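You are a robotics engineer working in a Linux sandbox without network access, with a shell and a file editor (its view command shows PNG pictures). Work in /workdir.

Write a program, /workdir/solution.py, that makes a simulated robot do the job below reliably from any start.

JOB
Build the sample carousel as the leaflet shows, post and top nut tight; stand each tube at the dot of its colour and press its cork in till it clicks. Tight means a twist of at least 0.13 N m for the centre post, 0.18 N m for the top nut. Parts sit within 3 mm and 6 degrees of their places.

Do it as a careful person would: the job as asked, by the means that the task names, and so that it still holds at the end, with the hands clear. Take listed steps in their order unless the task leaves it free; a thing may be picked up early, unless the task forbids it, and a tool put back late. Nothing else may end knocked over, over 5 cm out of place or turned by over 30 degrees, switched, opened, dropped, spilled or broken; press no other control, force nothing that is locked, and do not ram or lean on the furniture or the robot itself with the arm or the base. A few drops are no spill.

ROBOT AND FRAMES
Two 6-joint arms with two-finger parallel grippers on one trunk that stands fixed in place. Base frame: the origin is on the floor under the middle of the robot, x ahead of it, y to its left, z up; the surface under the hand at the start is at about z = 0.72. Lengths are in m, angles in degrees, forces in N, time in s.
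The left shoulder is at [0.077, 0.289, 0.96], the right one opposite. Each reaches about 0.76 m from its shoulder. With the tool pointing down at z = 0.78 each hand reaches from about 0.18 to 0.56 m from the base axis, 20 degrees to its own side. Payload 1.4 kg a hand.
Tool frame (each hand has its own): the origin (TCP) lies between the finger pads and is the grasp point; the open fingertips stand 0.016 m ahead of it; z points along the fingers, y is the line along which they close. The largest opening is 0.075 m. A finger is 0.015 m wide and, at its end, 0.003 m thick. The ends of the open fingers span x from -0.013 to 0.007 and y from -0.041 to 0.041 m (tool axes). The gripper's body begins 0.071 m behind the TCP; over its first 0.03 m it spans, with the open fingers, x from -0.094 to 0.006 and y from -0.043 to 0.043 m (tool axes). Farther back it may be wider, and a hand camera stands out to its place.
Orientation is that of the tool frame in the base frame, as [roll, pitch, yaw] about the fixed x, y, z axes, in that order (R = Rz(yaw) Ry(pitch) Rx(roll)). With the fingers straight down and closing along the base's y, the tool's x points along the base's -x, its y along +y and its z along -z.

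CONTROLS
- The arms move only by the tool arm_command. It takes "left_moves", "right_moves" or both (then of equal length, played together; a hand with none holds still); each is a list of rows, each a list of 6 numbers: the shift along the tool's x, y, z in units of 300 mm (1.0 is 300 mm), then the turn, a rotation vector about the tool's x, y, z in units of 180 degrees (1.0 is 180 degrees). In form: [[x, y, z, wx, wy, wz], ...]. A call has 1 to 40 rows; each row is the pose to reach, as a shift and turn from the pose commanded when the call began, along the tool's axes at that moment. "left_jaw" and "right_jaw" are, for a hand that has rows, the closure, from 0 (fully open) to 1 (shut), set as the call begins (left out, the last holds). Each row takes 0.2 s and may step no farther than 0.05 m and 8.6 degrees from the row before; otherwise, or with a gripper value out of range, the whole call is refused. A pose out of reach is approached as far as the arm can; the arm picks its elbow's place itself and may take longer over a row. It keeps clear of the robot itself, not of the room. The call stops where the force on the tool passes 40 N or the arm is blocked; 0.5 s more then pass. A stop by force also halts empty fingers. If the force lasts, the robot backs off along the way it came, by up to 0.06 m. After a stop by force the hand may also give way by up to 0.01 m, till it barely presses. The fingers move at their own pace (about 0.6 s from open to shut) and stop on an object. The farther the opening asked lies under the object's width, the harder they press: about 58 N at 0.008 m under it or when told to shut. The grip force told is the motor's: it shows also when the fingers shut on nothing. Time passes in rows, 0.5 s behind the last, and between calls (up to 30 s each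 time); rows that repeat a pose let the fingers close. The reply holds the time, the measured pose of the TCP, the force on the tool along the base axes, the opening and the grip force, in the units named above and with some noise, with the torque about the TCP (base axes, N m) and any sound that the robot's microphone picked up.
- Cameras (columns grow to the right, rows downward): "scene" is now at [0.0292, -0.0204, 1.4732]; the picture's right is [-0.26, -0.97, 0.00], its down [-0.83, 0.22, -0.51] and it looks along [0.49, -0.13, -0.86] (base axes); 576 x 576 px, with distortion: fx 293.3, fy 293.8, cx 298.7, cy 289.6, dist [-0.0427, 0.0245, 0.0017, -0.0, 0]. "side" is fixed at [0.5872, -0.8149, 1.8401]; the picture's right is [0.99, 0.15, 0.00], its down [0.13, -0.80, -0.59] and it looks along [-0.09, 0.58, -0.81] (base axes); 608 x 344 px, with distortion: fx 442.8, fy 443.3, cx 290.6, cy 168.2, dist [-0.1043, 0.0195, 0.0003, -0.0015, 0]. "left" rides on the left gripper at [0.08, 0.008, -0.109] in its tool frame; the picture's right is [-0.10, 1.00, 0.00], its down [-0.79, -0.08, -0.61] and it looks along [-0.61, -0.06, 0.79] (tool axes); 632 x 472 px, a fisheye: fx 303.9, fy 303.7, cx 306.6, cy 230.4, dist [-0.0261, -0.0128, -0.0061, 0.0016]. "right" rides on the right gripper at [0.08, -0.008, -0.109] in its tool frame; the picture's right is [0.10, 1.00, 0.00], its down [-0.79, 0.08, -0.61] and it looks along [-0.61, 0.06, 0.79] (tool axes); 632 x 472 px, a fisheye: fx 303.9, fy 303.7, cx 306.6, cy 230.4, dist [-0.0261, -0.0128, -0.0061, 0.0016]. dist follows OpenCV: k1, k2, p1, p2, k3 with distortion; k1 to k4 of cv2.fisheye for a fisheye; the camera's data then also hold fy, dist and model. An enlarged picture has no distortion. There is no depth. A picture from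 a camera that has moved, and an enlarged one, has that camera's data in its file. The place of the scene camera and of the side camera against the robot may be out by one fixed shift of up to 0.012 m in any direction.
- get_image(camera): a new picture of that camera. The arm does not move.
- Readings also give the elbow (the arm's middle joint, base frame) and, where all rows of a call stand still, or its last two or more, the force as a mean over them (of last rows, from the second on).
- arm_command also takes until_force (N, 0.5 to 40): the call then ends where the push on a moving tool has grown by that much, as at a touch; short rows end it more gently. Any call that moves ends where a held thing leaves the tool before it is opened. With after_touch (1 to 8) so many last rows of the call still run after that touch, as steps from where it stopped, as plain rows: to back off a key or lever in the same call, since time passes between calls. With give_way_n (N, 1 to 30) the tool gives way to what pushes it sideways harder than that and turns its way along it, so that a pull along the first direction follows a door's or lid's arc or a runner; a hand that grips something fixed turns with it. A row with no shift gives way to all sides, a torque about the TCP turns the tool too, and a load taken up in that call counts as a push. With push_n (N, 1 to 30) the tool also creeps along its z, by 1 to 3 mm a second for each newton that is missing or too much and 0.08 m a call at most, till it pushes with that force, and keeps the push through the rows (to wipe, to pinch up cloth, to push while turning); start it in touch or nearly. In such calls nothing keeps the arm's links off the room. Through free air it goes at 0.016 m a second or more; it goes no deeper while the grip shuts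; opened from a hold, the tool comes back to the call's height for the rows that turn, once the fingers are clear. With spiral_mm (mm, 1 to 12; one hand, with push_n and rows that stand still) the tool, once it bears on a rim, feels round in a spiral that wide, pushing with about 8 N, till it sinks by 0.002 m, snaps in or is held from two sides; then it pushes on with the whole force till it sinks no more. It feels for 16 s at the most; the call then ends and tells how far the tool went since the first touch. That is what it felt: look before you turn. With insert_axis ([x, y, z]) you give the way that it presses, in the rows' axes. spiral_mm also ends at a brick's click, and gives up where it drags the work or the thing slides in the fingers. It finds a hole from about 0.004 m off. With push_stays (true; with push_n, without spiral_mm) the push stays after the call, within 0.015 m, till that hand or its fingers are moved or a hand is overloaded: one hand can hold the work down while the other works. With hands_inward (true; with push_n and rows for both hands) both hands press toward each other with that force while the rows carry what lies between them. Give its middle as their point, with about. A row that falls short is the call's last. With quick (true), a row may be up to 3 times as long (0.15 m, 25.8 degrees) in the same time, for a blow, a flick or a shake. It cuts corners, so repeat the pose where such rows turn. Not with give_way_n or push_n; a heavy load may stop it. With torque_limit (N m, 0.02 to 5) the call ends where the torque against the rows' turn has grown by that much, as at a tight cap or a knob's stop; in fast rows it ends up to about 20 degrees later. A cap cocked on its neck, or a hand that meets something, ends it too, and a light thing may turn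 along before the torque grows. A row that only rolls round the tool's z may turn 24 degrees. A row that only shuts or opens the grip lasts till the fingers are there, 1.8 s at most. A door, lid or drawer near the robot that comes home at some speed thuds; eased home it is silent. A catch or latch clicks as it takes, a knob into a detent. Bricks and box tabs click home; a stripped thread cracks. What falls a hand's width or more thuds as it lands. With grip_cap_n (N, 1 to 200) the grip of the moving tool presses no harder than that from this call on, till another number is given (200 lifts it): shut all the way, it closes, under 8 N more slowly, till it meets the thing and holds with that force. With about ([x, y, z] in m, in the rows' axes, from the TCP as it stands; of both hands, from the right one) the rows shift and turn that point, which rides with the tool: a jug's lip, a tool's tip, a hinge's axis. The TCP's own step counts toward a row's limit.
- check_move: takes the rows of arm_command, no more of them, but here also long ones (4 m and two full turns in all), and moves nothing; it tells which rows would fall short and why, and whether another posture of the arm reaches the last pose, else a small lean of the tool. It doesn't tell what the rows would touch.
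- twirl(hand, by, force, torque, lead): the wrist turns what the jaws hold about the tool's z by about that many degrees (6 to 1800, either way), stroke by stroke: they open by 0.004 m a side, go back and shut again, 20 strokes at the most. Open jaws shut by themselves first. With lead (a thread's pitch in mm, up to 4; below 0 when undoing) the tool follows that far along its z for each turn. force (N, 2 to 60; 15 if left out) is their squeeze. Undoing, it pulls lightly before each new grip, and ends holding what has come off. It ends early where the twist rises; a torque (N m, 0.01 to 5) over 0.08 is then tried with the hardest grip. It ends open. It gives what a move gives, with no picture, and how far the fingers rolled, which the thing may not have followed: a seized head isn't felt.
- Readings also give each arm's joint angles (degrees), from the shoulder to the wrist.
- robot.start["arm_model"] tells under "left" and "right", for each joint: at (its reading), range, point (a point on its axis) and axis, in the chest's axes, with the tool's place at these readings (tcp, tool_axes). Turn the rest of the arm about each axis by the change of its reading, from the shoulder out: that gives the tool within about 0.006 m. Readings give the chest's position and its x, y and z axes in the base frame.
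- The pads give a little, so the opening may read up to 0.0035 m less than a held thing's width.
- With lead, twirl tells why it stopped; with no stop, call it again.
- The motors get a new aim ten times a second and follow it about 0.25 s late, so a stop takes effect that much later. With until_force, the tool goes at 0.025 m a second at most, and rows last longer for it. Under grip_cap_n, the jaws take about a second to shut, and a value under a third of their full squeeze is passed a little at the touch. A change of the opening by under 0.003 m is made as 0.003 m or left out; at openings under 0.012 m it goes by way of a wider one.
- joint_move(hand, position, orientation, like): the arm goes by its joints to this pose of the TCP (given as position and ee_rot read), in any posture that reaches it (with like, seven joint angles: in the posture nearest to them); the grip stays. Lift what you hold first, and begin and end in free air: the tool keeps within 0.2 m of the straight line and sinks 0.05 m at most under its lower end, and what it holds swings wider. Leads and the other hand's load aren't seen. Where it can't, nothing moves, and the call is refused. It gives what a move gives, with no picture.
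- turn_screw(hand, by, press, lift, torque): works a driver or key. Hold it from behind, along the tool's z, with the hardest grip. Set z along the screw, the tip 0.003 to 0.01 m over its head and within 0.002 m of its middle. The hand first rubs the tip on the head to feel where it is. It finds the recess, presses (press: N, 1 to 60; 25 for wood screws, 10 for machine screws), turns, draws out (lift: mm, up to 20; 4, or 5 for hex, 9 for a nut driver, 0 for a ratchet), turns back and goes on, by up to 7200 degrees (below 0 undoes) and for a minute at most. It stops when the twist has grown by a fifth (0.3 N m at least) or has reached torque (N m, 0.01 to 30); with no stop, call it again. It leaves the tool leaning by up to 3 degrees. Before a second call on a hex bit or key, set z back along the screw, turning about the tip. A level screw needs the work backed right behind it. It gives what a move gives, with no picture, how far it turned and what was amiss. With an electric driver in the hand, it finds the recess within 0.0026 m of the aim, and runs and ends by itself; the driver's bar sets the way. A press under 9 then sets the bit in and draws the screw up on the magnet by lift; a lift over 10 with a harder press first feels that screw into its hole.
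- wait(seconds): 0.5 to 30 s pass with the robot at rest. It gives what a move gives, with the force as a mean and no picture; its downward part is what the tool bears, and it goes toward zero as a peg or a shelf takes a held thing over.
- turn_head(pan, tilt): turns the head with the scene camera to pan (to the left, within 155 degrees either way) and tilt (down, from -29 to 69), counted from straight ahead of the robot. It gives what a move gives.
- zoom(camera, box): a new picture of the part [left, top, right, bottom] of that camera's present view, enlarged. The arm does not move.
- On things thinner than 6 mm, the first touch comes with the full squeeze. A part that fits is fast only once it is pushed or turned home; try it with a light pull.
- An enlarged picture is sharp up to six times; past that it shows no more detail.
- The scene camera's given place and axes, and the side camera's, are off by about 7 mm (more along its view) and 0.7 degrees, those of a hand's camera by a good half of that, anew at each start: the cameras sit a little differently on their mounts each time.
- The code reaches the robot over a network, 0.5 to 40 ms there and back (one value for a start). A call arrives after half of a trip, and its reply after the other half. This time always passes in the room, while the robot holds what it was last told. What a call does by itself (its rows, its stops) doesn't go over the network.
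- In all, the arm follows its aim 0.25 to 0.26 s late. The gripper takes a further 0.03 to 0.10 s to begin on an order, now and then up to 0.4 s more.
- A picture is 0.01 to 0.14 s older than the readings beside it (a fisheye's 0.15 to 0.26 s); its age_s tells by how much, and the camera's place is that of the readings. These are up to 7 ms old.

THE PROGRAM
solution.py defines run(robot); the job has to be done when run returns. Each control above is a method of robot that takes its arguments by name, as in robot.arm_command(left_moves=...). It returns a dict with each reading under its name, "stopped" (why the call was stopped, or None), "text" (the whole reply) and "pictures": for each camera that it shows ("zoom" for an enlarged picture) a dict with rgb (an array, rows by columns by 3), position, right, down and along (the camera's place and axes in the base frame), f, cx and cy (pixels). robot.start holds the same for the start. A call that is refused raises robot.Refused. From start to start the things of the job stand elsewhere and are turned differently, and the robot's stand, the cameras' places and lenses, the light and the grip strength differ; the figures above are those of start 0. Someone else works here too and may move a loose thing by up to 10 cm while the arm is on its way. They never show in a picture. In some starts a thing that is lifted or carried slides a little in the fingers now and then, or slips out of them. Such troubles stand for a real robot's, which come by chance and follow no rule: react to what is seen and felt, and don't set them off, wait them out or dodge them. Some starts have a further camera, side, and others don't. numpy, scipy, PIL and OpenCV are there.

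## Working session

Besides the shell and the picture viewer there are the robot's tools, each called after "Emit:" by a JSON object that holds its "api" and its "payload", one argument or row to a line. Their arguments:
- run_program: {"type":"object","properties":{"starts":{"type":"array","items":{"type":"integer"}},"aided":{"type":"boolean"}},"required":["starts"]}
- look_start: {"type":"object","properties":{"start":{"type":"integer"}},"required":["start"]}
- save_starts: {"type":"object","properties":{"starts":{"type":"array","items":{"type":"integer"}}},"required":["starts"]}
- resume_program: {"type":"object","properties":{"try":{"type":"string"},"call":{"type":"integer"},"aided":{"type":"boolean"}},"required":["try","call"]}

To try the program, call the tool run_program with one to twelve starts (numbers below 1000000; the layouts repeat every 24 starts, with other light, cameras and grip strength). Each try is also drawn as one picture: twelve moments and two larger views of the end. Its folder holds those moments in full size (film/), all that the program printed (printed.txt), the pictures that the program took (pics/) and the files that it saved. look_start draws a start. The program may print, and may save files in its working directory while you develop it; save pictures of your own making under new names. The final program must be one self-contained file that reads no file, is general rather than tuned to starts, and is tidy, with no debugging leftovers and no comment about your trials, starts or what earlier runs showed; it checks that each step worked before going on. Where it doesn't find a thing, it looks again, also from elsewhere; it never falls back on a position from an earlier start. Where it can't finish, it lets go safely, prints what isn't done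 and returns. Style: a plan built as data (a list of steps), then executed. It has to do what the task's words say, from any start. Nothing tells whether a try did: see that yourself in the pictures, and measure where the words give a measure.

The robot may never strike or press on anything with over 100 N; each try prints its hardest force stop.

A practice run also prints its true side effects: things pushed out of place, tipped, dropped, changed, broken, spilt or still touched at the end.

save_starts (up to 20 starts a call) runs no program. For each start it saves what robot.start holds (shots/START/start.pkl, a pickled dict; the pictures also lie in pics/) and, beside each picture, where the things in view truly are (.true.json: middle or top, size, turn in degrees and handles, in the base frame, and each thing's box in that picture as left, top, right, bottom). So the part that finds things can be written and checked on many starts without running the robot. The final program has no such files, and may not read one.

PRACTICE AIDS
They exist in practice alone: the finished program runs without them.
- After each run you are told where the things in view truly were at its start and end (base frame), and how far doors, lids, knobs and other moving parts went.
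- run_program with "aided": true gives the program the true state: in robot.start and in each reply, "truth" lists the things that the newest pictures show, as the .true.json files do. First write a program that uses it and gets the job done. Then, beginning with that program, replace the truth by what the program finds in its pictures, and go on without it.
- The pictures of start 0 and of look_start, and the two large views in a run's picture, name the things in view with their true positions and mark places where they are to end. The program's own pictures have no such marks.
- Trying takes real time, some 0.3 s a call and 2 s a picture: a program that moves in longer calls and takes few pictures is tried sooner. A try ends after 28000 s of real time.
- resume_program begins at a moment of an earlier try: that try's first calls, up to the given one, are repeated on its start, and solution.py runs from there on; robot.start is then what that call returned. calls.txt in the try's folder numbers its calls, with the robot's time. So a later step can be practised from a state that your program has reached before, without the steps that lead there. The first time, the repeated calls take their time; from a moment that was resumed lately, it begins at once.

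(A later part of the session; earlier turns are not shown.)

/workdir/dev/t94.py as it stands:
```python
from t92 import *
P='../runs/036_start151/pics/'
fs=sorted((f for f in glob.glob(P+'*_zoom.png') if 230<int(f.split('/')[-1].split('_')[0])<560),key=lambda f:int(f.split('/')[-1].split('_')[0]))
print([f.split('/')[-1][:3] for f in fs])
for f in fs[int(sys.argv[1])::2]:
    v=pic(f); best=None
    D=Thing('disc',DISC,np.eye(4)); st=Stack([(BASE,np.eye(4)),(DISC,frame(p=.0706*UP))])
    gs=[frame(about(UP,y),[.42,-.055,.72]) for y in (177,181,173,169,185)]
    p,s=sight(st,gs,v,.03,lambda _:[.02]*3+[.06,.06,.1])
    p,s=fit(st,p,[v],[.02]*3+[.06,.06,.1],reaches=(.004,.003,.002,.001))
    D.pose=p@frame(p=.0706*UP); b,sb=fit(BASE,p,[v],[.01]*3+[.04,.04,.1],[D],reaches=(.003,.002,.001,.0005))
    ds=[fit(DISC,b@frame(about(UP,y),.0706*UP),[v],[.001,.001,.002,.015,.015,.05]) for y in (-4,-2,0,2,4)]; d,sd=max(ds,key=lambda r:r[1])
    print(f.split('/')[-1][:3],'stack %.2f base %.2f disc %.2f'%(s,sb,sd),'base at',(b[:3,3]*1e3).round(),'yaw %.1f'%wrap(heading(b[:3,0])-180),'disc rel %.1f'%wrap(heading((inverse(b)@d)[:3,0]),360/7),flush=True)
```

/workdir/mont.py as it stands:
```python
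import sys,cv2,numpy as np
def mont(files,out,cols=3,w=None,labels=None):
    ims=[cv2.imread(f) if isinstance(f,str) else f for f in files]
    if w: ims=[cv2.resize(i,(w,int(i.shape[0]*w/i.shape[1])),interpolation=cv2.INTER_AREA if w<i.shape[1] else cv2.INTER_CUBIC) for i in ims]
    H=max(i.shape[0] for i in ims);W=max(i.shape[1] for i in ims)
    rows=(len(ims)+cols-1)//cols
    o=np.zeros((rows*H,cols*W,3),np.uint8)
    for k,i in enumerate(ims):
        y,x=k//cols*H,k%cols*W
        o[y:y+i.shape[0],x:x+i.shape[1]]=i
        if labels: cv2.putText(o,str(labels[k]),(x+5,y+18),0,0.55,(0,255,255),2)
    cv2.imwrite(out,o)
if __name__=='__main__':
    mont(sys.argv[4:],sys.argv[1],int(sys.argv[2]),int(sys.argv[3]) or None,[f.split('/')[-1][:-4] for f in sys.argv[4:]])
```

```bash
cd /workdir && cat src/00_head.py src/10_geometry.py src/15_view.py src/20_arm.py
```

```text
"""Builds the sample carousel: post, disc, top nut, seven tubes, seven corks.

Both arms are first calibrated on the base's coloured dots, and the loose parts are found in wide views of the table.
The steps of PLAN then take one part after the other to its seat. Each part is measured before it is gripped, in the
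fingers and in its seat; after a step that fails, the hands are freed and the whole table is looked at again.
"""

import copy
import itertools
import math
from contextlib import suppress
from dataclasses import dataclass, replace
from functools import lru_cache, partial

import cv2
import numpy as np
from scipy.spatial.transform import Rotation


# ---------------------------------------------------------------------------
# Geometry
# ---------------------------------------------------------------------------

UP = np.array([0.0, 0.0, 1.0])


def unit(v):
    v = np.asarray(v, float)
    return v / np.maximum(np.linalg.norm(v, axis=-1, keepdims=True), 1e-12)


def length(v):
    return float(np.linalg.norm(v))


def wrap(angle, period=360.0):
    return (angle + period / 2) % period - period / 2


def heading(v):
    return math.degrees(math.atan2(v[1], v[0]))


def toward(azimuth):
    return np.array([math.cos(math.radians(azimuth)), math.sin(math.radians(azimuth)), 0.0])


def rotation(vector):
    return cv2.Rodrigues(np.asarray(vector, float))[0]


def rotvec(R):
    return Rotation.from_matrix(R).as_rotvec()


def about(axis, degrees):
    return rotation(np.asarray(axis, float) * math.radians(degrees))


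def frame(R=None, p=None):
    T = np.eye(4)
    if R is not None:
        T[:3, :3] = R
    if p is not None:
        T[:3, 3] = p
    return T


def inverse(T):
    return frame(T[:3, :3].T, -T[:3, :3].T @ T[:3, 3])


def carry(T, points):
    return np.asarray(points, float) @ T[:3, :3].T + T[:3, 3]


def shifted(T, offset):
    return frame(T[:3, :3], T[:3, 3] + offset)


def turned(T, R, pivot):
    """The pose T after a turn R about the point pivot."""
    return frame(R @ T[:3, :3], pivot + R @ (T[:3, 3] - pivot))


def nudge(twist):
    return frame(rotation(twist[3:]), twist[:3])


def twist_of(T):
    return np.r_[T[:3, 3], rotvec(T[:3, :3])]


def skew(v):
    return np.array([[0, -v[2], v[1]], [v[2], 0, -v[0]], [-v[1], v[0], 0.0]])


def adjoint(T):
    R = T[:3, :3]
    return np.block([[R, skew(T[:3, 3]) @ R], [np.zeros((3, 3)), R]])


def aligning(a, b):
    """The smallest turn that takes direction a to direction b."""
    axis = np.cross(a, b)
    return rotation(unit(axis) * math.atan2(length(axis), a @ b))


def gap(A, B):
    """Distance in metres and angle in degrees between two poses."""
    twist = twist_of(inverse(A) @ B)
    return length(twist[:3]), math.degrees(length(twist[3:]))


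def tool_axes(azimuth, lean, roll=0.0):
    """Fingers down, closing level, then leaned so that their tips point toward azimuth."""
    return about(UP, azimuth) @ about([0, 1, 0], -lean) @ np.diag([-1.0, 1, -1]) @ about(UP, roll)


def ring(radius, z=0.0, count=24, centre=(0, 0, 0)):
    a = np.arange(count) * 2 * np.pi / count
    return np.c_[radius * np.cos(a), radius * np.sin(a), np.full(count, z)] + centre


def best_of(options, enough):
    """The best of the (mark, thing) options, or the first whose mark is enough."""
    best = (-math.inf, None)
    for option in options:
        best = max(best, option, key=lambda either: either[0])
        if best[0] >= enough:
            break
    return best


def straight(A, B, step=0.035, turn=7.0):
    """Poses along the straight way from A to B, without A."""
    distance, angle = gap(A, B)
    count = max(1, math.ceil(max(distance / step, angle / turn)))
    spin = rotvec(A[:3, :3].T @ B[:3, :3])
    return [frame(A[:3, :3] @ rotation(spin * s), A[:3, 3] + (B[:3, 3] - A[:3, 3]) * s)
            for s in np.arange(1, count + 1) / count]


# ---------------------------------------------------------------------------
# Pictures
# ---------------------------------------------------------------------------

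class View:
    """A picture with its lens. `told` is the camera pose that came with it, `camera` the best estimate."""

    def __init__(self, picture, source):
        self.source = source
        self.rgb = np.ascontiguousarray(picture["rgb"], np.uint8)
        self.size = np.array(self.rgb.shape[1::-1])
        self.focal = np.array([picture["f"], picture.get("fy", picture["f"])], float)
        self.centre = np.array([picture["cx"], picture["cy"]], float)
        self.model = picture.get("model")
        self.dist = np.array(picture.get("dist", np.zeros(5)), float)
        axes = np.c_[picture["right"], picture["down"], picture["along"]]
        self.told = frame(Rotation.from_matrix(axes).as_matrix(), picture["position"])
        self.camera = self.told
        self.read = self.tool = self.opening = self.blind = None
        self.smoothed, self.edge_fields = {}, {}

    def pixels(self, points):
        """Pixels of points given in the camera's frame."""
        k = self.dist
        xy = points[..., :2] / np.maximum(points[..., 2:], 1e-6)
        if self.model == "fisheye":
            off_axis = np.linalg.norm(points[..., :2], axis=-1, keepdims=True) + 1e-12
            angle = np.minimum(np.arctan2(off_axis, points[..., 2:]), 1.3)
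            xy = points[..., :2] / off_axis * angle * np.polyval([k[3], k[2], k[1], k[0], 1], angle ** 2)
        elif self.model:
            xy = xy * np.polyval([k[4], k[1], k[0], 1], np.minimum((xy ** 2).sum(-1, keepdims=True), 4))
        return xy * self.focal + self.centre

    def project(self, points):
        return self.pixels(carry(inverse(self.camera), points))

    def rays(self, pixels):
        """Unit directions, in the camera's frame, through the pixels."""
        xy = ((np.asarray(pixels, float) - self.centre) / self.focal).reshape(-1, 1, 2)
        if self.model == "fisheye":
            xy = cv2.fisheye.undistortPoints(xy, np.eye(3), self.dist)
        elif self.model:
            xy = cv2.undistortPoints(xy, np.eye(3), self.dist)
        return unit(np.c_[xy.reshape(-1, 2), np.ones(len(xy))])

    def shows(self, pixels, border=0):
        inside = ((pixels >= border) & (pixels <= self.size - 1 - border)).all(-1)
        if self.blind is not None:
            inside &= sample(self.blind, pixels) < 0.5
        return inside

    def box_around(self, points):
        """A square box in the picture around points given in the camera's frame."""
        pixels = np.clip(self.pixels(points), 0, self.size)
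        low, high = pixels.min(0), pixels.max(0)
        half = np.clip((high - low).max() / 2, 55, self.size.min() / 2)
        middle = np.clip((low + high) / 2, half, self.size - half)
        return [int(round(v)) for v in np.r_[middle - half, middle + half]]

    def smooth(self, sigma=1.0):
        if sigma not in self.smoothed:
            self.smoothed[sigma] = cv2.GaussianBlur(self.rgb.astype(np.float32), (0, 0), sigma)
        return self.smoothed[sigma]

    def edges(self, sigma):
        """Per pixel, the doubled angle of the edge's normal, as a vector that is short where the edge is faint."""
        if sigma not in self.edge_fields:
            image = self.smooth(sigma)
            gx, gy = (cv2.Sobel(image, cv2.CV_32F, *order, scale=1 / 8) for order in ((1, 0), (0, 1)))
            xx, yy, xy = (gx * gx).sum(2), (gy * gy).sum(2), (gx * gy).sum(2)
            self.edge_fields[sigma] = np.dstack([xx - yy, 2 * xy]) / (xx + yy + (3 / sigma) ** 2)[..., None]
        return self.edge_fields[sigma]


def sample(image, pixels):
    """Interpolated values of an image at an array of pixels of any shape."""
    flat = np.clip(np.reshape(pixels, (-1, 2)), -9, 9999).astype(np.float32)
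    grid = np.resize(flat, (len(flat) // 1024 + 1, 1024, 2))
    values = cv2.remap(image, grid[..., 0], grid[..., 1], cv2.INTER_LINEAR, borderMode=cv2.BORDER_REPLICATE)
    return values.reshape(-1, *image.shape[2:])[:len(flat)].reshape(pixels.shape[:-1] + image.shape[2:])


def hue_saturation(rgb):
    hsv = cv2.cvtColor(np.asarray(rgb, np.float32).reshape(-1, 1, 3), cv2.COLOR_RGB2HSV).reshape(np.shape(rgb))
    return hsv[..., 0], hsv[..., 1]


def peaks(score, radius, floor):
    """Row and column of the local maxima of a map, best first."""
    score = np.asarray(score, np.float32)
    disc = cv2.getStructuringElement(cv2.MORPH_ELLIPSE, (2 * radius + 1, 2 * radius + 1))
    cells = np.argwhere((score >= cv2.dilate(score, disc)) & (score > floor))
    found = []
    for cell in cells[np.argsort(-score[tuple(cells.T)])]:
        if all(length(cell - other) > radius for other in found):
            found.append(cell)
    return np.array(found, int).reshape(-1, 2)


# ---------------------------------------------------------------------------
# One arm: kinematics, its calibration, motion
# ---------------------------------------------------------------------------

SHOULDER_OUT, SHOULDER_UP, UPPER_ARM = 0.02, 0.0409, 0.264
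FOREARM = np.array([0.245, 0.0, 0.06])
WRIST_LINK, ROLL_LINK = 0.074, 0.0353
FLANGE = frame([[0, 0, 1], [0, 1, 0], [-1, 0, 0]], [0.131, 0, -0.044])
JOINT_AXES = np.eye(3)[[2, 1, 1, 1, 2, 0]]
JOINT_TURNS = np.array([skew(axis) for axis in JOINT_AXES])
JOINT_STIFFNESS = np.array([80, 80, 80, 10, 10, 10])
ELBOW_STRAIGHT = math.degrees(math.atan2(FOREARM[2], FOREARM[0]))
ELBOW_LEAST = 31  # any straighter, and the aim of the sagging arm is out of reach
FULL_OPENING = 0.075
MAX_ROWS = 40


class Trouble(Exception):
    """A step did not go as planned."""


class Stopped(Trouble):
    """The robot ended a move early."""


class Unseen(Trouble):
    """A picture does not show a thing where it was expected."""

    def __init__(self, thing):
        super().__init__(f"the {thing.kind} is not seen where it should be")
        self.thing = thing


class Hand:
    """An arm with its gripper and camera.

    Poses are true poses of the fingers in the room, unless they are called `read`:
    those are what the motors report. The links' `flaws` and the camera's place `eye` convert between the two.
    """

    def __init__(self, robot, side):
        start = robot.start
        model = start["arm_model"][side]
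        self.robot, self.side = robot, side
        self.sign = 1 if side == "left" else -1
        self.senses = np.array([-self.sign, 1, 1, 1, self.sign, -self.sign])
        self.root = np.add(start["chest position"], model["point"][0])
        offsets = (self.root, [SHOULDER_OUT, 0, SHOULDER_UP], [0, 0, UPPER_ARM], FOREARM,
                   [WRIST_LINK, 0, 0], [ROLL_LINK, 0, 0])
        self.bones = np.array([frame(p=offset) for offset in offsets] + [FLANGE])
        self.limits = np.delete(np.array(model["range"], float), 2, axis=0)
        self.limits[2, 0] = ELBOW_LEAST
        self.reply = start
        self.lens = View(start["pictures"][side], side)
        self.mount = inverse(self.read) @ self.lens.told
        self.eye = self.mount.copy()
        self.flaws = np.eye(4)
        self.aim, self.still = self.read, True
        self.load = self.load_pose = None
        self.clicked, self.goal, self.snags = False, self.read, []

    # Kinematics

    def links(self, joints, flaws=np.eye(4)):
        """Frames of the six links and of the tool."""
        angles = np.radians((joints - [0, 0, 90, 0, 90, 0]) * self.senses)[:, None, None]
        steps = self.bones.copy()
        steps[:6, :3, :3] += np.sin(angles) * JOINT_TURNS + (1 - np.cos(angles)) * JOINT_TURNS @ JOINT_TURNS
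        return list(itertools.accumulate(steps @ flaws, np.matmul))

    def joints(self, read):
        """Joint angles for a read pose; beyond reach the elbow comes out past straight."""
        R = read[:3, :3]
        wrist = read[:3, 3] - (FLANGE[0, 3] + ROLL_LINK) * R[:, 2] + FLANGE[2, 3] * R[:, 0] - self.root
        swing = math.atan2(wrist[1], wrist[0])
        R = rotation([0, 0, -swing]) @ R
        side = math.asin(min(1.0, max(-1.0, R[1, 2])))
        pitch = math.atan2(-R[2, 2], R[0, 2])
        out = math.hypot(wrist[0], wrist[1]) - SHOULDER_OUT - WRIST_LINK * math.cos(pitch)
        up = wrist[2] - SHOULDER_UP + WRIST_LINK * math.sin(pitch)
        span, fore = math.hypot(out, up), length(FOREARM)
        cosine = (UPPER_ARM ** 2 + span ** 2 - fore ** 2) / (2 * UPPER_ARM * span)
        upper = math.pi / 2 - math.atan2(up, out) - math.acos(min(1.0, cosine))
        lower = math.radians(ELBOW_STRAIGHT) - math.atan2(up - UPPER_ARM * math.cos(upper),
                                                          out - UPPER_ARM * math.sin(upper))
        rest = (rotation([0, pitch, 0]) @ rotation([0, 0, side])).T @ R
        joints = np.degrees([-self.sign * swing, upper, lower - upper + math.pi / 2, pitch - lower,
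                             math.pi / 2 + self.sign * side, -self.sign * math.atan2(rest[2, 1], rest[1, 1])])
        joints[2] -= 100 * max(0.0, span - UPPER_ARM - fore)
        joints[3] = wrap(joints[3])
        return joints

    def distortion(self, read):
        """The true tool frame, seen from the read one."""
        joints = self.joints(read)
        return inverse(self.links(joints)[-1]) @ self.links(joints, self.flaws)[-1] @ self.mount @ inverse(self.eye)

    def to_read(self, pose, rounds=2):
        read = pose
        for _ in range(rounds):
            read = pose @ inverse(self.distortion(read))
        return read

    def posture(self, pose):
        return self.joints(self.to_read(pose, 1))

    def pressing(self, read, push):
        """The aim beyond a read pose at which the soft joints press straight down with push newtons."""
        joints = self.joints(read)
        links = self.links(joints)
        tip = links[-1][:3, 3]
        levers = np.array([np.cross(T[:3, :3] @ axis, tip - T[:3, 3]) for T, axis in zip(links, JOINT_AXES)])
        bends = np.degrees(-push * levers[:, 2] * self.senses / JOINT_STIFFNESS)
        return read @ inverse(links[-1]) @ self.links(joints + bends)[-1]

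    def slack(self, joints):
        """Degrees to the nearest joint limit; the elbow's count half, as its last ones add no reach."""
        room = np.minimum(joints - self.limits[:, 0], self.limits[:, 1] - joints)
        room[2] /= 2
        return float(room.min())

    def bearing(self, point):
        return heading(point - self.root)

    def snagged(self, pose):
        """From 0 up, how much a pose is like the goals on the way to which something went wrong."""
        return sum(math.exp(-(length((pose - snag)[:2, 3]) / 0.05) ** 2 - np.square(pose - snag)[:3, :3].sum() / 0.09)
                   for snag in self.snags)

    # Readings

    @property
    def read(self):
        R = Rotation.from_euler("xyz", self.reply[self.side + "_ee_rot"], degrees=True).as_matrix()
        return frame(R, self.reply[self.side + "_position"])

    @property
    def pose(self):
        return self.read @ self.distortion(self.read)

    @property
    def opening(self):
        return self.reply[self.side + "_width"]

    @property
    def holds(self):
        return self.load is not None and self.opening > self.load.grip.width / 2

    @property
    def torque(self):
        return np.array(self.reply[self.side + "_torque"])

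    # Motion

    def take(self, reply):
        """Notes a reply. After a stop the robot aims at where the tool is."""
        self.reply = reply
        self.clicked |= any(sound in str(reply.get("heard")) for sound in ("snap", "click"))
        if reply["stopped"]:
            self.anchor()
            raise Stopped(f"the {self.side} hand: {reply['stopped']}")

    def play(self, aims, opening=None, **options):
        """Runs on from the last aim through further ones."""
        if opening is not None:
            options[self.side + "_jaw"] = float(np.clip(1 - opening / FULL_OPENING, 0, 1))
        self.still = False
        for first in range(0, len(aims), MAX_ROWS):
            batch = aims[first:first + MAX_ROWS]
            rows = [twist_of(inverse(self.aim) @ T) / np.repeat([0.3, np.pi], 3) for T in batch]
            self.aim = batch[-1]
            self.take(self.robot.arm_command(**{self.side + "_moves": np.round(rows, 6).tolist()}, **options))

    def anchor(self):
        """In free air: counts the aim from where the tool is, which cancels the arm's sag."""
        self.aim = self.read

    def follow(self, poses, push=0.0, step=0.01, turn=7.0, **options):
        """Moves straight through the poses, pressing down with push newtons."""
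        self.goal = poses[-1]
        stops = [self.aim] + [self.pressing(self.to_read(pose), push) for pose in poses]
        self.play([T for A, B in zip(stops, stops[1:]) for T in straight(A, B, step, turn)], **options)

    def slide(self, pose, step=0.01):
        """A straight move that starts in free air."""
        self.anchor()
        self.follow([pose], step=step)

    def rise(self, height):
        """Straight up by a height, or as far as the arm reaches."""
        poses = [shifted(self.pose, z * UP) for z in np.linspace(0, height, 12)]
        reached = [pose for pose in poses if self.slack(self.posture(pose)) > 2]
        for _ in range(3 if reached else 0):
            self.slide(reached[-1])
            if self.pose[2, 3] > reached[-1][2, 3] - 0.008:
                break

    def settle(self, pose, tolerance=0.0008, tries=3):
        """Small corrections until friction lets the arm rest at the pose."""
        for _ in range(tries):
            distance, angle = gap(self.pose, pose)
            if distance < tolerance and angle < tolerance * 1000:
                break
            self.slide(pose)

    def jaws(self, opening, **options):
        self.play([self.aim] * 3, opening, **options)

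    def pause(self, seconds=0.5):
        self.take(self.robot.wait(seconds=seconds))

    def come_to_rest(self):
        """Pictures are older than their readings, so the arm has to have stood still for a while."""
        for _ in range(6):
            if self.still:
                break
            before = self.read
            self.pause()
            self.still = gap(before, self.read)[0] < 0.0015

    # Pictures

    def look(self, points=None):
        """A picture of the hand's camera, enlarged on the given points of the room if there are any."""
        self.come_to_rest()
        if points is None:
            picture = self.robot.get_image(camera=self.side)["pictures"][self.side]
        else:
            box = self.lens.box_around(carry(inverse(self.pose @ self.eye), points))
            picture = self.robot.zoom(camera=self.side, box=box)["pictures"]["zoom"]
        view = View(picture, self.side)
        view.read, view.opening = view.told @ inverse(self.mount), self.opening
        self.locate(view)
        return view

    def locate(self, view):
        view.tool = view.read @ self.distortion(view.read)
        view.camera = view.tool @ self.eye
```

```bash
cd /workdir && cat dev/ed.py; cat dev/t22.py; cat dev/t23.py; cat dev/harness.py; cat dev/full.py; ls runs | tail -30; nproc
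```

```text
def sub(f,a,b,n=1):
    f='/workdir/'+f; s=open(f).read(); assert s.count(a)>=1,(f,a)
    if n: assert s.count(a)==n,(f,a,s.count(a))
    open(f,'w').write(s.replace(a,b))
def between(f,a,b,new):
    f='/workdir/'+f; s=open(f).read(); i=s.index(a); j=s.index(b,i) if b else len(s); open(f,'w').write(s[:i]+new+s[j:])
"""planning only: do grips exist for all parts?"""
from devtools import *; from lib import *; import time
def truew(s):
    from t15 import kind
    class R: start=pickle.load(open(f'/workdir/shots/{s}/start.pkl','rb'))
    W=World([Hand(R,k) for k in ('left','right')]); T=true_things(s)
    for t in T:
        k=kind(t); sh=BASE if k=='base' else KINDS[k].shape
        Rm=about(UP,t['yaw']-90)
        if k=='post' and t['tilt']>45:
            Rm=about(UP,t['yaw']+FLIP)@about([0,1,0],90); P=frame(Rm,t['centre']-Rm[:,2]*.0385)
        else: P=frame(Rm,[*t['centre'][:2],t['foot_top_z'][0]])
        W.things.append(Thing(k,sh,P,k=='base'))
    b=W.get('base').place; yaw=-45 if abs(wrap(heading(W.get('disc').place-b)+90))>25 or W.get('orange tube').place[0]>.6 else 0
    rk=np.array([t.place for t in W.things if t.shape is TUBE and t.place[2]>.722])
    u=rk[:,:2]-rk[:,:2].mean(0); yaw=min((0,-45),key=lambda a:np.ptp(np.array([t.place for t in W.things])@toward(a)))
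    cl=[p[:2]+.02*(i*toward(yaw)+j*toward(yaw+90))[:2] for p in rk for i in (-1,0,1) for j in(-1,0,1)]
    W.clutter=np.c_[cl,np.full(len(cl),.014),np.full(len(cl),.752)]; W.fence(yaw)
    g=np.mgrid[0:1:.009,-.7:.8:.009].reshape(2,-1).T; D=ring(1.,0,36)[:,:2]
    W.bare=g[(g@D.T<np.max([D@t.place[:2] for t in W.things],axis=0)).all(1)]
    return W
FLIP=int(os.environ.get('FLIP',0))
def getw(s):
    if s>=100: return truew(s-100)
    W=load(f'w/{s}.pkl')
    for t in W.things: t.shape=BASE if t.kind=='base' else KINDS[t.kind].shape
    for h in W.hands: h.reply=dict(h.reply)
    return W
def at(h,pose):
    r=h.to_read(pose); h.reply[h.side+'_position']=r[:3,3]; h.reply[h.side+'_ee_rot']=Rotation.from_matrix(r[:3,:3]).as_euler('xyz',degrees=True)
def go(W,h,pose,op):
    o=W.other(h); at(o,parking(o)@o.distortion(parking(o)))
    w=W.way(h,pose,op)
    if not w and os.environ.get('WHY'):
        from t23 import parts,fmt
        print('NOWAY',h.side,'load' if h.load else '',h.pose[:3,3].round(3),fmt(parts(W,h,h.pose,op,(),True)),'->',pose[:3,3].round(3),fmt(parts(W,h,pose,op,(),True)))
    at(h,pose); return '' if w else 'NOWAY'
def sim(W,t,seat):
    out=''; lift=seat.catches[0]+.024
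    for i in range(4):
        final=Station(W,t,seat.pose(W),WORKING_LEANS,lift)
        hold,st=next_move(W,t,final)
        if st is None:
            if os.environ.get('WHY'):
                from t23 import why; print('at',t.place.round(3)); why(W,t,top=3); print('seat',seat.pose(W)[:3,3].round(3)); why(W,t,seat.pose(W),top=4)
            return out+'FAIL'
        h=hold.hand; g=GRIPS[t.shape]; P=g.pose(t.pose,hold.azimuth,hold.lean)
        out+=go(W,h,shifted(P,t.headroom*UP),g.opening); h.load,h.load_pose=t,inverse(P)@t.pose; at(h,shifted(P,.04*UP))
        then=st.hold(h,hold.lean); Q=carrying(h,st.pose,then.azimuth); out+=go(W,h,shifted(Q,(lift if st is final else .03)*UP),g.width); h.load=None
        t.pose=st.pose; at(h,shifted(Q,t.headroom*UP)); out+='%s%d:%d'%(h.side[0],hold.lean,hold.mark)+('' if st is final else '>' if t.upright else '~')
        if st is final: t.placed=True; return out
    return out+'LOOP'
if __name__=='__main__':
  for s in map(int,sys.argv[1:]):
    W=getw(s); t0=time.time(); out=[]
    for h in W.hands: at(h,parking(h))
    steps=PLAN[1:]
    while steps:
        st=next_step(W,steps,dict.fromkeys(steps,0)); steps.remove(st)
        if st.action is make_room:
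            import lib
            def rl(W,t,hold,station): out.append('room %s%d:%d'%(hold.hand.side[0],hold.lean,hold.mark)); t.pose=station.pose
            lib.relay=rl; make_room(W); continue
        k=st.action.keywords
        try:
            if st.action.func is set_in_place: out.append(k['kind'][:3]+' '+sim(W,W.get(k['kind']),SEATS[k['kind']]))
            elif st.action.func is tighten: h,arc=longest_stroke(W,W.get(k['kind'])); out.append('[%s%d %d]'%(h.side[0],round(math.degrees(math.acos(-arc[0][2,2]))),10*len(arc)-10))
            else:
                if not W.loose('cork'): W.things.append(Thing('cork',CORK,spare)); W.loose('cork')
                spare=min(W.loose('cork'),key=lambda t:length(t.place-W.get('base').place)).pose if len(W.loose('cork'))>2 else spare
                c=max([t for t in W.things if t.kind=='cork' and not t.placed],key=lambda t:length(t.place-W.get('base').place)); out.append(sim(W,c,CORK_SEATS[k['tube']]))
        except Trouble as e: out.append('TROUBLE %s'%e)
    print(s,' '.join(out),'behind %d'%heading(W.boards[0]),'%.0fs'%(time.time()-t0),flush=True)
from t22 import *
def parts(W,h,P,op,ign=(),load=False):
    j=h.posture(P); B=arm_balls(h.links(j,h.flaws),P,gripper_balls(op))
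    if load and h.load: B=np.r_[B,h.load.balls(P@h.load_pose)]
    c,r=B[:,:3],B[:,3]
    leeway = np.interp(c[:, 2] - TABLE, [0.02, 0.08, 0.3, 0.34], [0.025, 0.06, 0.06, 0.09])
    lim = np.maximum(W.extent + leeway[:, None], np.max([W.directions @ hand.root[:2] for hand in W.hands], axis=0)+.08)-c[:,:2]@W.directions.T-r[:,None]
    i,d=np.unravel_index(lim.argmin(),lim.shape); o=W.parked_balls[W.other(h)]; ap=W.apart(B,ign)
    bo=np.hypot((W.boards[1]-c[:,:2]@W.boards[0]).clip(0),(c[:,2]-BOARDS_TOP).clip(0))-r if W.boards else np.ones(1)
    L=h.links(j); cr=carry(L[-1]@inverse(P),c)
    return dict(slack=h.slack(j)-1,floor=(c[:,2]-TABLE+GRAZE-r).min()*1e3,apart=ap.min()*1e3,fence=lim.min()*1e3,boards=bo.min()*1e3,own=W.own_room(h,np.c_[cr,r],L)*1e3,plate=(np.linalg.norm(cr - cr.clip(*SHOULDER_PLATE), axis=1) - 0.018 - r).min()*1e3,other=((np.linalg.norm(cr[:,None]-o[:,:3],axis=2)-B[:,3:]-o[:,3]).min()-.027)*1e3),'dir %d z %.2f ball %d/%d/%d j %s'%(heading(W.directions[d]),c[i,2],i,ap.argmin(),bo.argmin(),j.round())
def fmt(p): return ' '.join('%s %.0f'%kv for kv in p[0].items() if kv[1]<12)+' '+p[1]
def why(W,t,pose=None,top=6):
    pose=t.pose if pose is None else pose; out=[]
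    for h in W.hands:
      for lean in LEANS:
        best=None
        for az in heading(-pose[2])+np.arange(0,360,10):
            P=GRIPS[t.shape].pose(pose,az,lean)
            if P[2,2]>-.2 or h.slack(h.joints(P))<-25: continue
            p=min((parts(W,h,Q,GRIPS[t.shape].opening,[t]) for Q in (P,shifted(P,t.headroom*UP))),key=lambda p:min(p[0].values()))
            m=min(p[0].values())
            if best is None or m>best[0]: best=(m,h.side,lean,round(az),fmt(p))
        if best: out.append(best)
    for o in sorted(out,reverse=True)[:top]: print('  ',*o[1:])
if __name__=='__main__':
  for a in sys.argv[1:]:
    s,k=a.split(':'); W=getw(int(s)); t=W.get(k.replace('_',' ')); b=W.get('base')
    print(a,'base',b.place.round(3),k,t.place.round(3),t.pose[:3,2].round(2)); why(W,t)
import pickle, time, sys, traceback
sys.path.insert(0,'/workdir/dev')
from devtools import *
class Spy:
    def __init__(s,robot,n=0): s._r=robot; s.n=n; s.start=robot.start; s.Refused=robot.Refused; s.last=robot.start
    def __getattr__(s,k):
        f=getattr(s._r,k)
        def g(**kw):
            r=f(**kw); s.n+=1
            if 'time_s' in r and 'left_position' in r: s.last=r
            x={a:b for a,b in r.items() if not a.startswith(('left_','right_','chest','head','time_s','text','pictures','left joints','right joints','stops so')) and b}
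            if x: say('  [%d %s] !! %s'%(s.n,k,x))
            return r
        return g
def say(*a): print(*a,file=LOG)
SPY=None; VIEWS=[]
_look=Hand.look
def look(self,points=None):
    v=_look(self,points); v.call=SPY.n; return v
Hand.look=look
def overlay(v,shape,pose,others,name):
    im=v.rgb[...,::-1].copy()
    for u in seen_outline(shape,pose,v,others)[1]: cv2.circle(im,tuple((u*16).round().astype(int).tolist()),16,(0,255,0),-1,cv2.LINE_AA,4)
    os.makedirs('ov',exist_ok=True); cv2.imwrite(f'ov/{name}.jpg',im)
_sight=sight
def sight(shape,guesses,view,radius,doubt,others=()):
    p,share=_sight(shape,guesses,view,radius,doubt,others)
    if SPY and hasattr(view,'call'):
        nm=[k for k,v in globals().items() if isinstance(v,Shape) and v==shape and k.isupper()]; nm=(nm[0] if nm else 'STACK')+'_'+sys._getframe(1).f_code.co_name.replace('see_','')[:5]
        overlay(view,shape,p,others,'%04d_%s'%(view.call,nm)); d=twist_of(inverse(guesses[0])@p)*np.repeat([1e3,57.3],3)
        say('  [%d] fit %s %.2f at %s moved %s'%(view.call,nm,share,(p[:3,3]*1e3).round(1),d.round(1)))
        os.makedirs('sg',exist_ok=True); dump(dict(shape=shape,guesses=guesses,view=view,radius=radius,doubt=doubt(guesses[0]),others=[copy.copy(o) for o in others],pose=p,share=share),'sg/%04d_%s.pkl'%(view.call,nm))
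    return p,share
def save(world,tag,extra=None):
    rob=[h.robot for h in world.hands]
    for h in world.hands: h.robot=None
    st=dict(n=SPY.n,hands=[{k:v for k,v in h.__dict__.items()} for h in world.hands],world={k:v for k,v in world.__dict__.items() if k not in ('hands','parked_balls')},extra=extra,t=SPY.last['time_s'])
    os.makedirs('st',exist_ok=True); dump(st,'st/%04d_%s.pkl'%(SPY.n,tag.replace(' ','_')))
    for h,r in zip(world.hands,rob): h.robot=r
    say('== %s: call %d, t %.0f, real %.0f, cpu %.0f'%(tag,SPY.n,SPY.last['time_s'],time.time()-T0,time.process_time()))
def begin(robot):
    global SPY,T0
    T0=time.time()
    if robot.start.get('time_s',1)==0:
        SPY=Spy(robot); return World([Hand(SPY,s) for s in ('left','right')]),None
    st=load(open('/workdir/dev/resume.txt').read().strip(),globals()); SPY=Spy(robot,st['n'])
    hands=[]
    for d in st['hands']:
        h=object.__new__(Hand); h.__dict__.update(clicked=False,snags=[],goal=np.eye(4)); h.__dict__.update(d); h.robot=SPY; hands.append(h)
    W=World(hands); W.__dict__.update(st['world'])
    if W.first_extent is None: W.first_extent=W.extent
    for t in W.things: t.shape=BASE if t.kind=='base' else KINDS[t.kind].shape
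    for h in hands:
        if h.load: h.load.shape=KINDS[h.load.kind].shape
    return W,st['extra']
_add=Calibration.add
def add(self,hand,read,s):
    global CAL; CAL=self
    pred=twist_of(inverse(self.base)@self.effect(hand,read)[1]@s)*np.repeat([1e3,57.3],3)
    _add(self,hand,read,s); m=[length(twist_of(inverse(self.effect(h,r)[1]@x)@self.base)/self.NOISE) for h,r,x in self.sightings]; say('  cal',hand.side,hand.joints(read).round(),'pred',pred.round(1),'miss %.1f'%max(m))
Calibration.add=add
Hand.force=property(lambda self:np.array(self.reply.get(self.side + "_mean force", self.reply[self.side + "_force"])))
def logged(name,describe,owner=None):
    f=getattr(owner,name) if owner else globals()[name]
    def g(*a,**k):
        say(' [%d] %s %s'%(SPY.n,name,describe(*a,**k))); return f(*a,**k)
    if owner: setattr(owner,name,g)
    else: globals()[name]=g
mm=lambda p:(np.asarray(p)*1e3).round().astype(int)
logged('pick',lambda W,t,h:'%s at %s axis %s: %s lean %d az %d mark %.0f'%(t.kind,mm(t.place),t.pose[:3,2].round(2),h.hand.side,h.lean,h.azimuth,h.mark))
logged('put_down',lambda W,h,goal,az:'at %s axis %s az %d'%(mm(goal[:3,3]),goal[:3,2].round(2),az))
logged('work_in',lambda h,seat,az,probes,rest,catch,guide=None:'catch %.4f az %.0f'%(catch,az))
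logged('turn_once',lambda h,t,arc,tw,met:'%s %d met %d'%(h.side,len(arc),met))
logged('look_again',lambda W,a:''); logged('withdraw',lambda W,h:h.side+' %.4f'%h.opening); logged('set_aside',lambda W,h:''); logged('let_go',lambda h:''); logged('examine',lambda W,t:'')
_move=World.move
def move(self,hand,goal,opening=None):
    t0=time.process_time(); _move(self,hand,goal,opening); say('  [%d] moved %s to %s off %.1f mm %.1f deg F %s w %.1f cpu %.1f'%(SPY.n,hand.side,mm(goal[:3,3]),gap(hand.pose,goal)[0]*1e3,gap(hand.pose,goal)[1],hand.force.round(),hand.opening*1e3,time.process_time()-t0))
World.move=move
_close=close_on
def close_on(h,t):
    try: _close(h,t)
    finally: say('  [%d] closed w %.1f g %.0f'%(SPY.n,h.opening*1e3,h.reply[h.side+'_grasp_force']))
_find=Survey.find
def find(self,wanted,others,may_lie,misses):
    r=_find(self,wanted,others,may_lie,misses); say('  found',', '.join('%s %d %s%s'%(t.kind[:3],m*100,mm(t.place[:2]),'' if t.upright else ' lying') for t,m in r)); return r
Survey.find=find
_stock=take_stock
def take_stock(W,views):
    os.makedirs('sv',exist_ok=True); dump(dict(cal=[(h.side,r,s) for h,r,s in CAL.sightings] if 'CAL' in globals() else None,start=SPY.start,views=views,base=W.get('base').pose,things=W.things,misses=W.misses,may_lie=W.may_lie),'sv/%04d.pkl'%SPY.n); _stock(W,views)
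_print=print
def print(*a,**k):
    if 'file' not in k:
        _print('>> [%d]'%SPY.n,*a,file=LOG)
        if a[0]=='done:': return
        SAID.append(0)
        if len(SAID)>5 and a[0]!='left:': return
        a=[str(x)[-110:] for x in a]
    _print(*a,**k)
SAID=[]
def run(robot):
    W,todo=begin(robot)
    try:
        left=[s.text for s in PLAN] if todo is None else list(todo)
        def saving(s):
            def act(W):
                save(W,s.text[:5]+s.text[-12:],list(left))
                try: s.action(W)
                except Trouble: save(W,'trouble',list(left)); raise
                left.remove(s.text)
            return replace(s,action=act)
        plan=[saving(s) for s in PLAN if s.text in left]
        if todo is not None and 'trouble' in open('/workdir/dev/resume.txt').read(): recover(W,plan[0],1)
        undone=execute(W,plan,(Trouble,robot.Refused))
        for h in W.hands: withdraw(W,h)
        save(W,'end',[]); print('left:',len(undone))
    except Exception:
        traceback.print_exc(file=LOG); print('left:','crash',traceback.format_exc())
034_start128
034_start129
034_start130
034_start131
034_start132
034_start133
035_start134
035_start135
035_start136
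035_start137
035_start138
035_start139
035_start140
035_start141
035_start142
035_start143
035_start144
035_start145
036_start146
036_start147
036_start148
036_start149
036_start150
036_start151
036_start152
036_start153
036_start154
036_start155
036_start156
036_start157
2
```

```bash
cd /workdir && ls runs/035_start134 | head -20; ls runs/035_start134/sg | grep -E "DISC|STACK" | head -40 | tr '\n' ' '; ls runs/036_start151; cat runs/036_start151/printed.txt; grep -n "DISC" runs/035_start13[4-9]/dev.log | grep -v recog | cut -c1-200
```

```text
calls.txt
dev.log
film
film.png
ov
pics
printed.txt
sg
solution.py
st
sv
0128_STACK_match.pkl 0134_STACK_match.pkl 0139_STACK_match.pkl 0142_STACK_match.pkl 0190_STACK_match.pkl 0235_STACK_match.pkl 0238_DISC_recog.pkl 0245_DISC_load.pkl 0249_DISC_load.pkl 0250_STACK_match.pkl 0256_DISC_on_ca.pkl 0256_STACK_match.pkl 0261_DISC_on_ca.pkl 0261_STACK_match.pkl 0278_STACK_match.pkl 0284_STACK_match.pkl 0289_STACK_match.pkl 0292_STACK_match.pkl 0340_STACK_match.pkl 0386_STACK_match.pkl 0432_STACK_match.pkl 0479_STACK_match.pkl 0496_STACK_match.pkl 0512_STACK_match.pkl 0520_STACK_match.pkl 0526_STACK_match.pkl 0531_STACK_match.pkl 0549_STACK_match.pkl 0560_STACK_match.pkl 0566_STACK_match.pkl 0580_STACK_match.pkl 0588_STACK_match.pkl 0593_STACK_match.pkl 0609_STACK_match.pkl 0617_STACK_match.pkl 0623_STACK_match.pkl 0637_STACK_match.pkl 0645_STACK_match.pkl 0650_STACK_match.pkl 0664_STACK_match.pkl calls.txt
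film
film.png
pics
printed.txt
solution.py
done: find the parts
done: make room around the base
trouble with 'stand the post on the base's stud': the fingers missed the post
done: stand the post on the base's stud
done: tighten the post
done: slide the disc onto the post
done: set the top nut on the post
done: tighten the top nut
trouble with 'stand the yellow tube at its dot': the yellow tube does not go in
trouble with 'stand the yellow tube at its dot': there is no room to put the yellow tube down
trouble with 'stand the yellow tube at its dot': there is no room to put the yellow tube down
trouble with 'stand the yellow tube at its dot': there is no room to put the yellow tube down
trouble with 'stand the yellow tube at its dot': there is no room to put the yellow tube down
trouble with 'stand the yellow tube at its dot': there is no room to put the yellow tube down
trouble with 'stand the yellow tube at its dot': there is no room to put the yellow tube down
trouble with 'stand the yellow tube at its dot': there is no room to put the yellow tube down
the left hand stays where it is: there is no room to put the yellow tube down
not done: stand the green tube at its dot
not done: stand the yellow tube at its dot
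not done: stand the red tube at its dot
not done: stand the purple tube at its dot
not done: stand the orange tube at its dot
not done: stand the blue tube at its dot
not done: stand the pink tube at its dot
not done: press a cork into the green tube
not done: press a cork into the yellow tube
not done: press a cork into the red tube
not done: press a cork into the purple tube
not done: press a cork into the orange tube
not done: press a cork into the blue tube
not done: press a cork into the pink tube
runs/035_start134/dev.log:215:  [245] fit DISC_load 0.74 at [ 442.1 -319.6  753.7] moved [-0.6  0.4 -0.2 -0.1  0.2  0. ]
runs/035_start134/dev.log:218:  [249] fit DISC_load 0.69 at [484.6 -13.2 846.5] moved [-0.2  0.1 -0.   0.1 -0.  -0. ]
runs/035_start134/dev.log:226:  [256] fit DISC_on_ca 0.70 at [479.6 -13.7 790.3] moved [ 1.  -0.7  0.8 -0.1 -0.  -0. ]
runs/035_start134/dev.log:231:  [261] fit DISC_on_ca 0.68 at [480.3 -13.6 791.1] moved [-0.1 -0.  -0.4 -0.6 -0.9  0.1]
runs/035_start135/dev.log:192:  [223] fit DISC_load 0.80 at [ 507.2 -358.1  751.3] moved [ 0.6  0.3  0.2 -0.1  0.   0. ]
runs/035_start135/dev.log:195:  [227] fit DISC_load 0.76 at [514.2 -46.5 846.5] moved [-0.1  0.  -0.  -0.   0.  -0. ]
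runs/035_start135/dev.log:203:  [234] fit DISC_on_ca 0.78 at [514.3 -45.3 788.8] moved [-0.7 -0.4 -0.5  0.1  0.1 -0. ]
runs/035_start135/dev.log:208:  [239] fit DISC_on_ca 0.74 at [514.8 -44.2 789.6] moved [-0.  -0.  -0.3 -0.8 -0.3 -0.3]
runs/035_start136/dev.log:235:  [265] fit DISC_load 0.71 at [ 245.  -189.3  758.3] moved [ 0.6  0.6 -0.1 -0.4  0.1  0.2]
runs/035_start136/dev.log:238:  [269] fit DISC_load 0.61 at [473.8  14.7 839.1] moved [ 0.4  0.2  0.   0.  -0.1  0.1]
runs/035_start136/dev.log:252:  [282] fit DISC_on_ca 0.62 at [476.   19.1 787. ] moved [-0.4 -0.1 -0.2  0.1  0.1 -0. ]
runs/035_start136/dev.log:257:  [287] fit DISC_on_ca 0.76 at [477.   18.3 787.7] moved [-0.1 -0.6 -0.4  0.   0.8  0.1]
runs/035_start137/dev.log:225:  [258] fit DISC_load 0.77 at [ 232.4 -332.5  758.2] moved [ 0.7  1.4 -0.1  0.4 -0.1  1.7]
runs/035_start137/dev.log:228:  [262] fit DISC_load 0.79 at [ 464.  -135.3  839.5] moved [ 0.3 -0.   0.2 -0.2  0.2  0.1]
runs/035_start137/dev.log:239:  [272] fit DISC_on_ca 0.81 at [ 467.6 -136.2  789.8] moved [-0.7  0.4  0.   0.   0.1  0.1]
runs/035_start137/dev.log:244:  [277] fit DISC_on_ca 0.78 at [ 467.4 -135.6  790.9] moved [ 0.2  0.1 -0.3  0.5  0.2  0.1]
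runs/035_start138/dev.log:179:  [208] fit DISC_load 0.56 at [ 258.9 -324.6  753.1] moved [ 0.3 -0.2 -3.   0.5 -1.7  3. ]
runs/035_start138/dev.log:182:  [212] fit DISC_load 0.76 at [ 474.9 -126.   847. ] moved [-0.3  0.5  2.9 -0.3  2.3  0.6]
runs/035_start138/dev.log:190:  [219] fit DISC_on_ca 0.82 at [ 470.4 -123.7  790.1] moved [-0.7 -0.8  0.1 -0.1  0.1  0.1]
runs/035_start138/dev.log:195:  [224] fit DISC_on_ca 0.78 at [ 470.7 -123.8  790.7] moved [ 0.1  0.1 -0.  -0.3  0.  -0.1]
runs/035_start139/dev.log:226:  [256] fit DISC_load 0.80 at [ 263.5 -248.3  758.2] moved [ 1.   0.1  0.1  0.1  0.1 -0.2]
runs/035_start139/dev.log:229:  [260] fit DISC_load 0.74 at [483.2 -36.6 841.8] moved [ 0.1  0.1 -2.5  0.4 -0.4 -1.4]
runs/035_start139/dev.log:237:  [267] fit DISC_on_ca 0.74 at [480.6 -36.8 788.7] moved [-0.2  0.  -0.1  0.  -0.1 -0. ]
runs/035_start139/dev.log:242:  [272] fit DISC_on_ca 0.74 at [481.4 -36.5 789. ] moved [-0.   0.  -0.2  0.7 -0.6 -0. ]
```

```bash
cd /workdir && sed -n 355,400p runs/036_start151/calls.txt | cut -c1-180; cd dev; timeout 500 python3 t94.py 0
```

```text
355 616.2 s arm_command
356 617.4 s arm_command
357 618.9 s arm_command
358 619.6 s arm_command
359 620.6 s wait
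360 620.7 s zoom
361 622.0 s arm_command
362 623.4 s arm_command
363 624.9 s arm_command
364 625.9 s wait
365 625.9 s zoom
366 629.8 s arm_command
367 630.8 s wait
368 630.8 s zoom
369 632.5 s arm_command
370 633.9 s arm_command
371 635.4 s arm_command
372 636.9 s arm_command
373 638.6 s arm_command
374 640.5 s arm_command
375 642.2 s arm_command
376 643.9 s arm_command
377 645.6 s arm_command
378 647.4 s arm_command
379 648.7 s arm_command
380 650.2 s arm_command
381 651.5 s arm_command
382 660.1 s arm_command
383 661.6 s arm_command
384 663.1 s arm_command
385 664.9 s arm_command
386 666.6 s arm_command
387 668.3 s arm_command
388 670.1 s arm_command
389 671.9 s arm_command
390 673.6 s arm_command
391 675.0 s arm_command
392 676.5 s arm_command
393 677.6 s arm_command
394 686.1 s arm_command
395 687.9 s arm_command
396 689.4 s arm_command
397 691.1 s arm_command
398 692.9 s arm_command
399 694.6 s arm_command
400 696.3 s arm_command
['233', '236', '295', '325', '329', '338', '342', '343', '358', '359', '375', '380', '383', '389', '393', '394', '400', '406', '409', '466', '522']
233 stack 0.08 base 0.05 disc 0.08 base at [409. -56. 714.] yaw -2.9 disc rel -2.1
295 stack 0.15 base 0.53 disc -0.01 base at [421. -42. 717.] yaw -2.5 disc rel -4.4
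329 stack 0.00 base 0.00 disc 0.00 base at [420. -55. 720.] yaw -3.0 disc rel -4.0
342 stack 0.07 base 0.48 disc 0.03 base at [417. -43. 717.] yaw -3.3 disc rel 2.3
358 stack 0.09 base 0.42 disc -0.01 base at [417. -44. 719.] yaw -3.3 disc rel 4.2
375 stack 0.24 base 0.52 disc 0.29 base at [415. -45. 716.] yaw -2.8 disc rel 2.2
383 stack 0.00 base 0.00 disc 0.00 base at [420. -55. 720.] yaw -3.0 disc rel -4.0
393 stack 0.12 base 0.09 disc 0.13 base at [419. -53. 719.] yaw -0.5 disc rel -4.1
400 stack 0.31 base 0.40 disc 0.36 base at [413. -43. 717.] yaw -2.1 disc rel 2.9
409 stack 0.28 base 0.79 disc 0.76 base at [417. -44. 716.] yaw -4.5 disc rel 4.6
522 stack 0.30 base 0.55 disc 0.78 base at [412. -48. 718.] yaw -3.3 disc rel 3.4
```

```bash
cd /workdir && P=runs/036_start151/pics; python3 mont.py /tmp/m1.png 3 520 $P/338_zoom.png $P/342_zoom.png $P/358_zoom.png $P/359_zoom.png $P/375_zoom.png $P/380_zoom.png; grep -n zoom runs/036_start151/calls.txt | sed -n 30,60p | tr '\n' ';'
```

```text
161:161 304.6 s zoom;167:167 311.9 s zoom;171:171 320.6 s zoom;179:179 336.3 s zoom;186:186 344.7 s zoom;190:190 348.5 s zoom;191:191 348.7 s zoom;197:197 354.8 s zoom;202:202 360.4 s zoom;205:205 366.0 s zoom;259:259 479.5 s zoom;287:287 533.0 s zoom;291:291 540.3 s zoom;300:300 549.0 s zoom;304:304 555.9 s zoom;305:305 556.6 s zoom;319:319 573.6 s zoom;320:320 574.4 s zoom;335:335 593.7 s zoom;340:340 598.4 s zoom;343:343 603.8 s zoom;349:349 610.3 s zoom;353:353 614.3 s zoom;354:354 614.7 s zoom;360:360 620.7 s zoom;365:365 625.9 s zoom;368:368 630.8 s zoom;422:422 742.8 s zoom;476:476 854.6 s zoom;523:523 947.8 s zoom;528:528 957.7 s zoom;
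```

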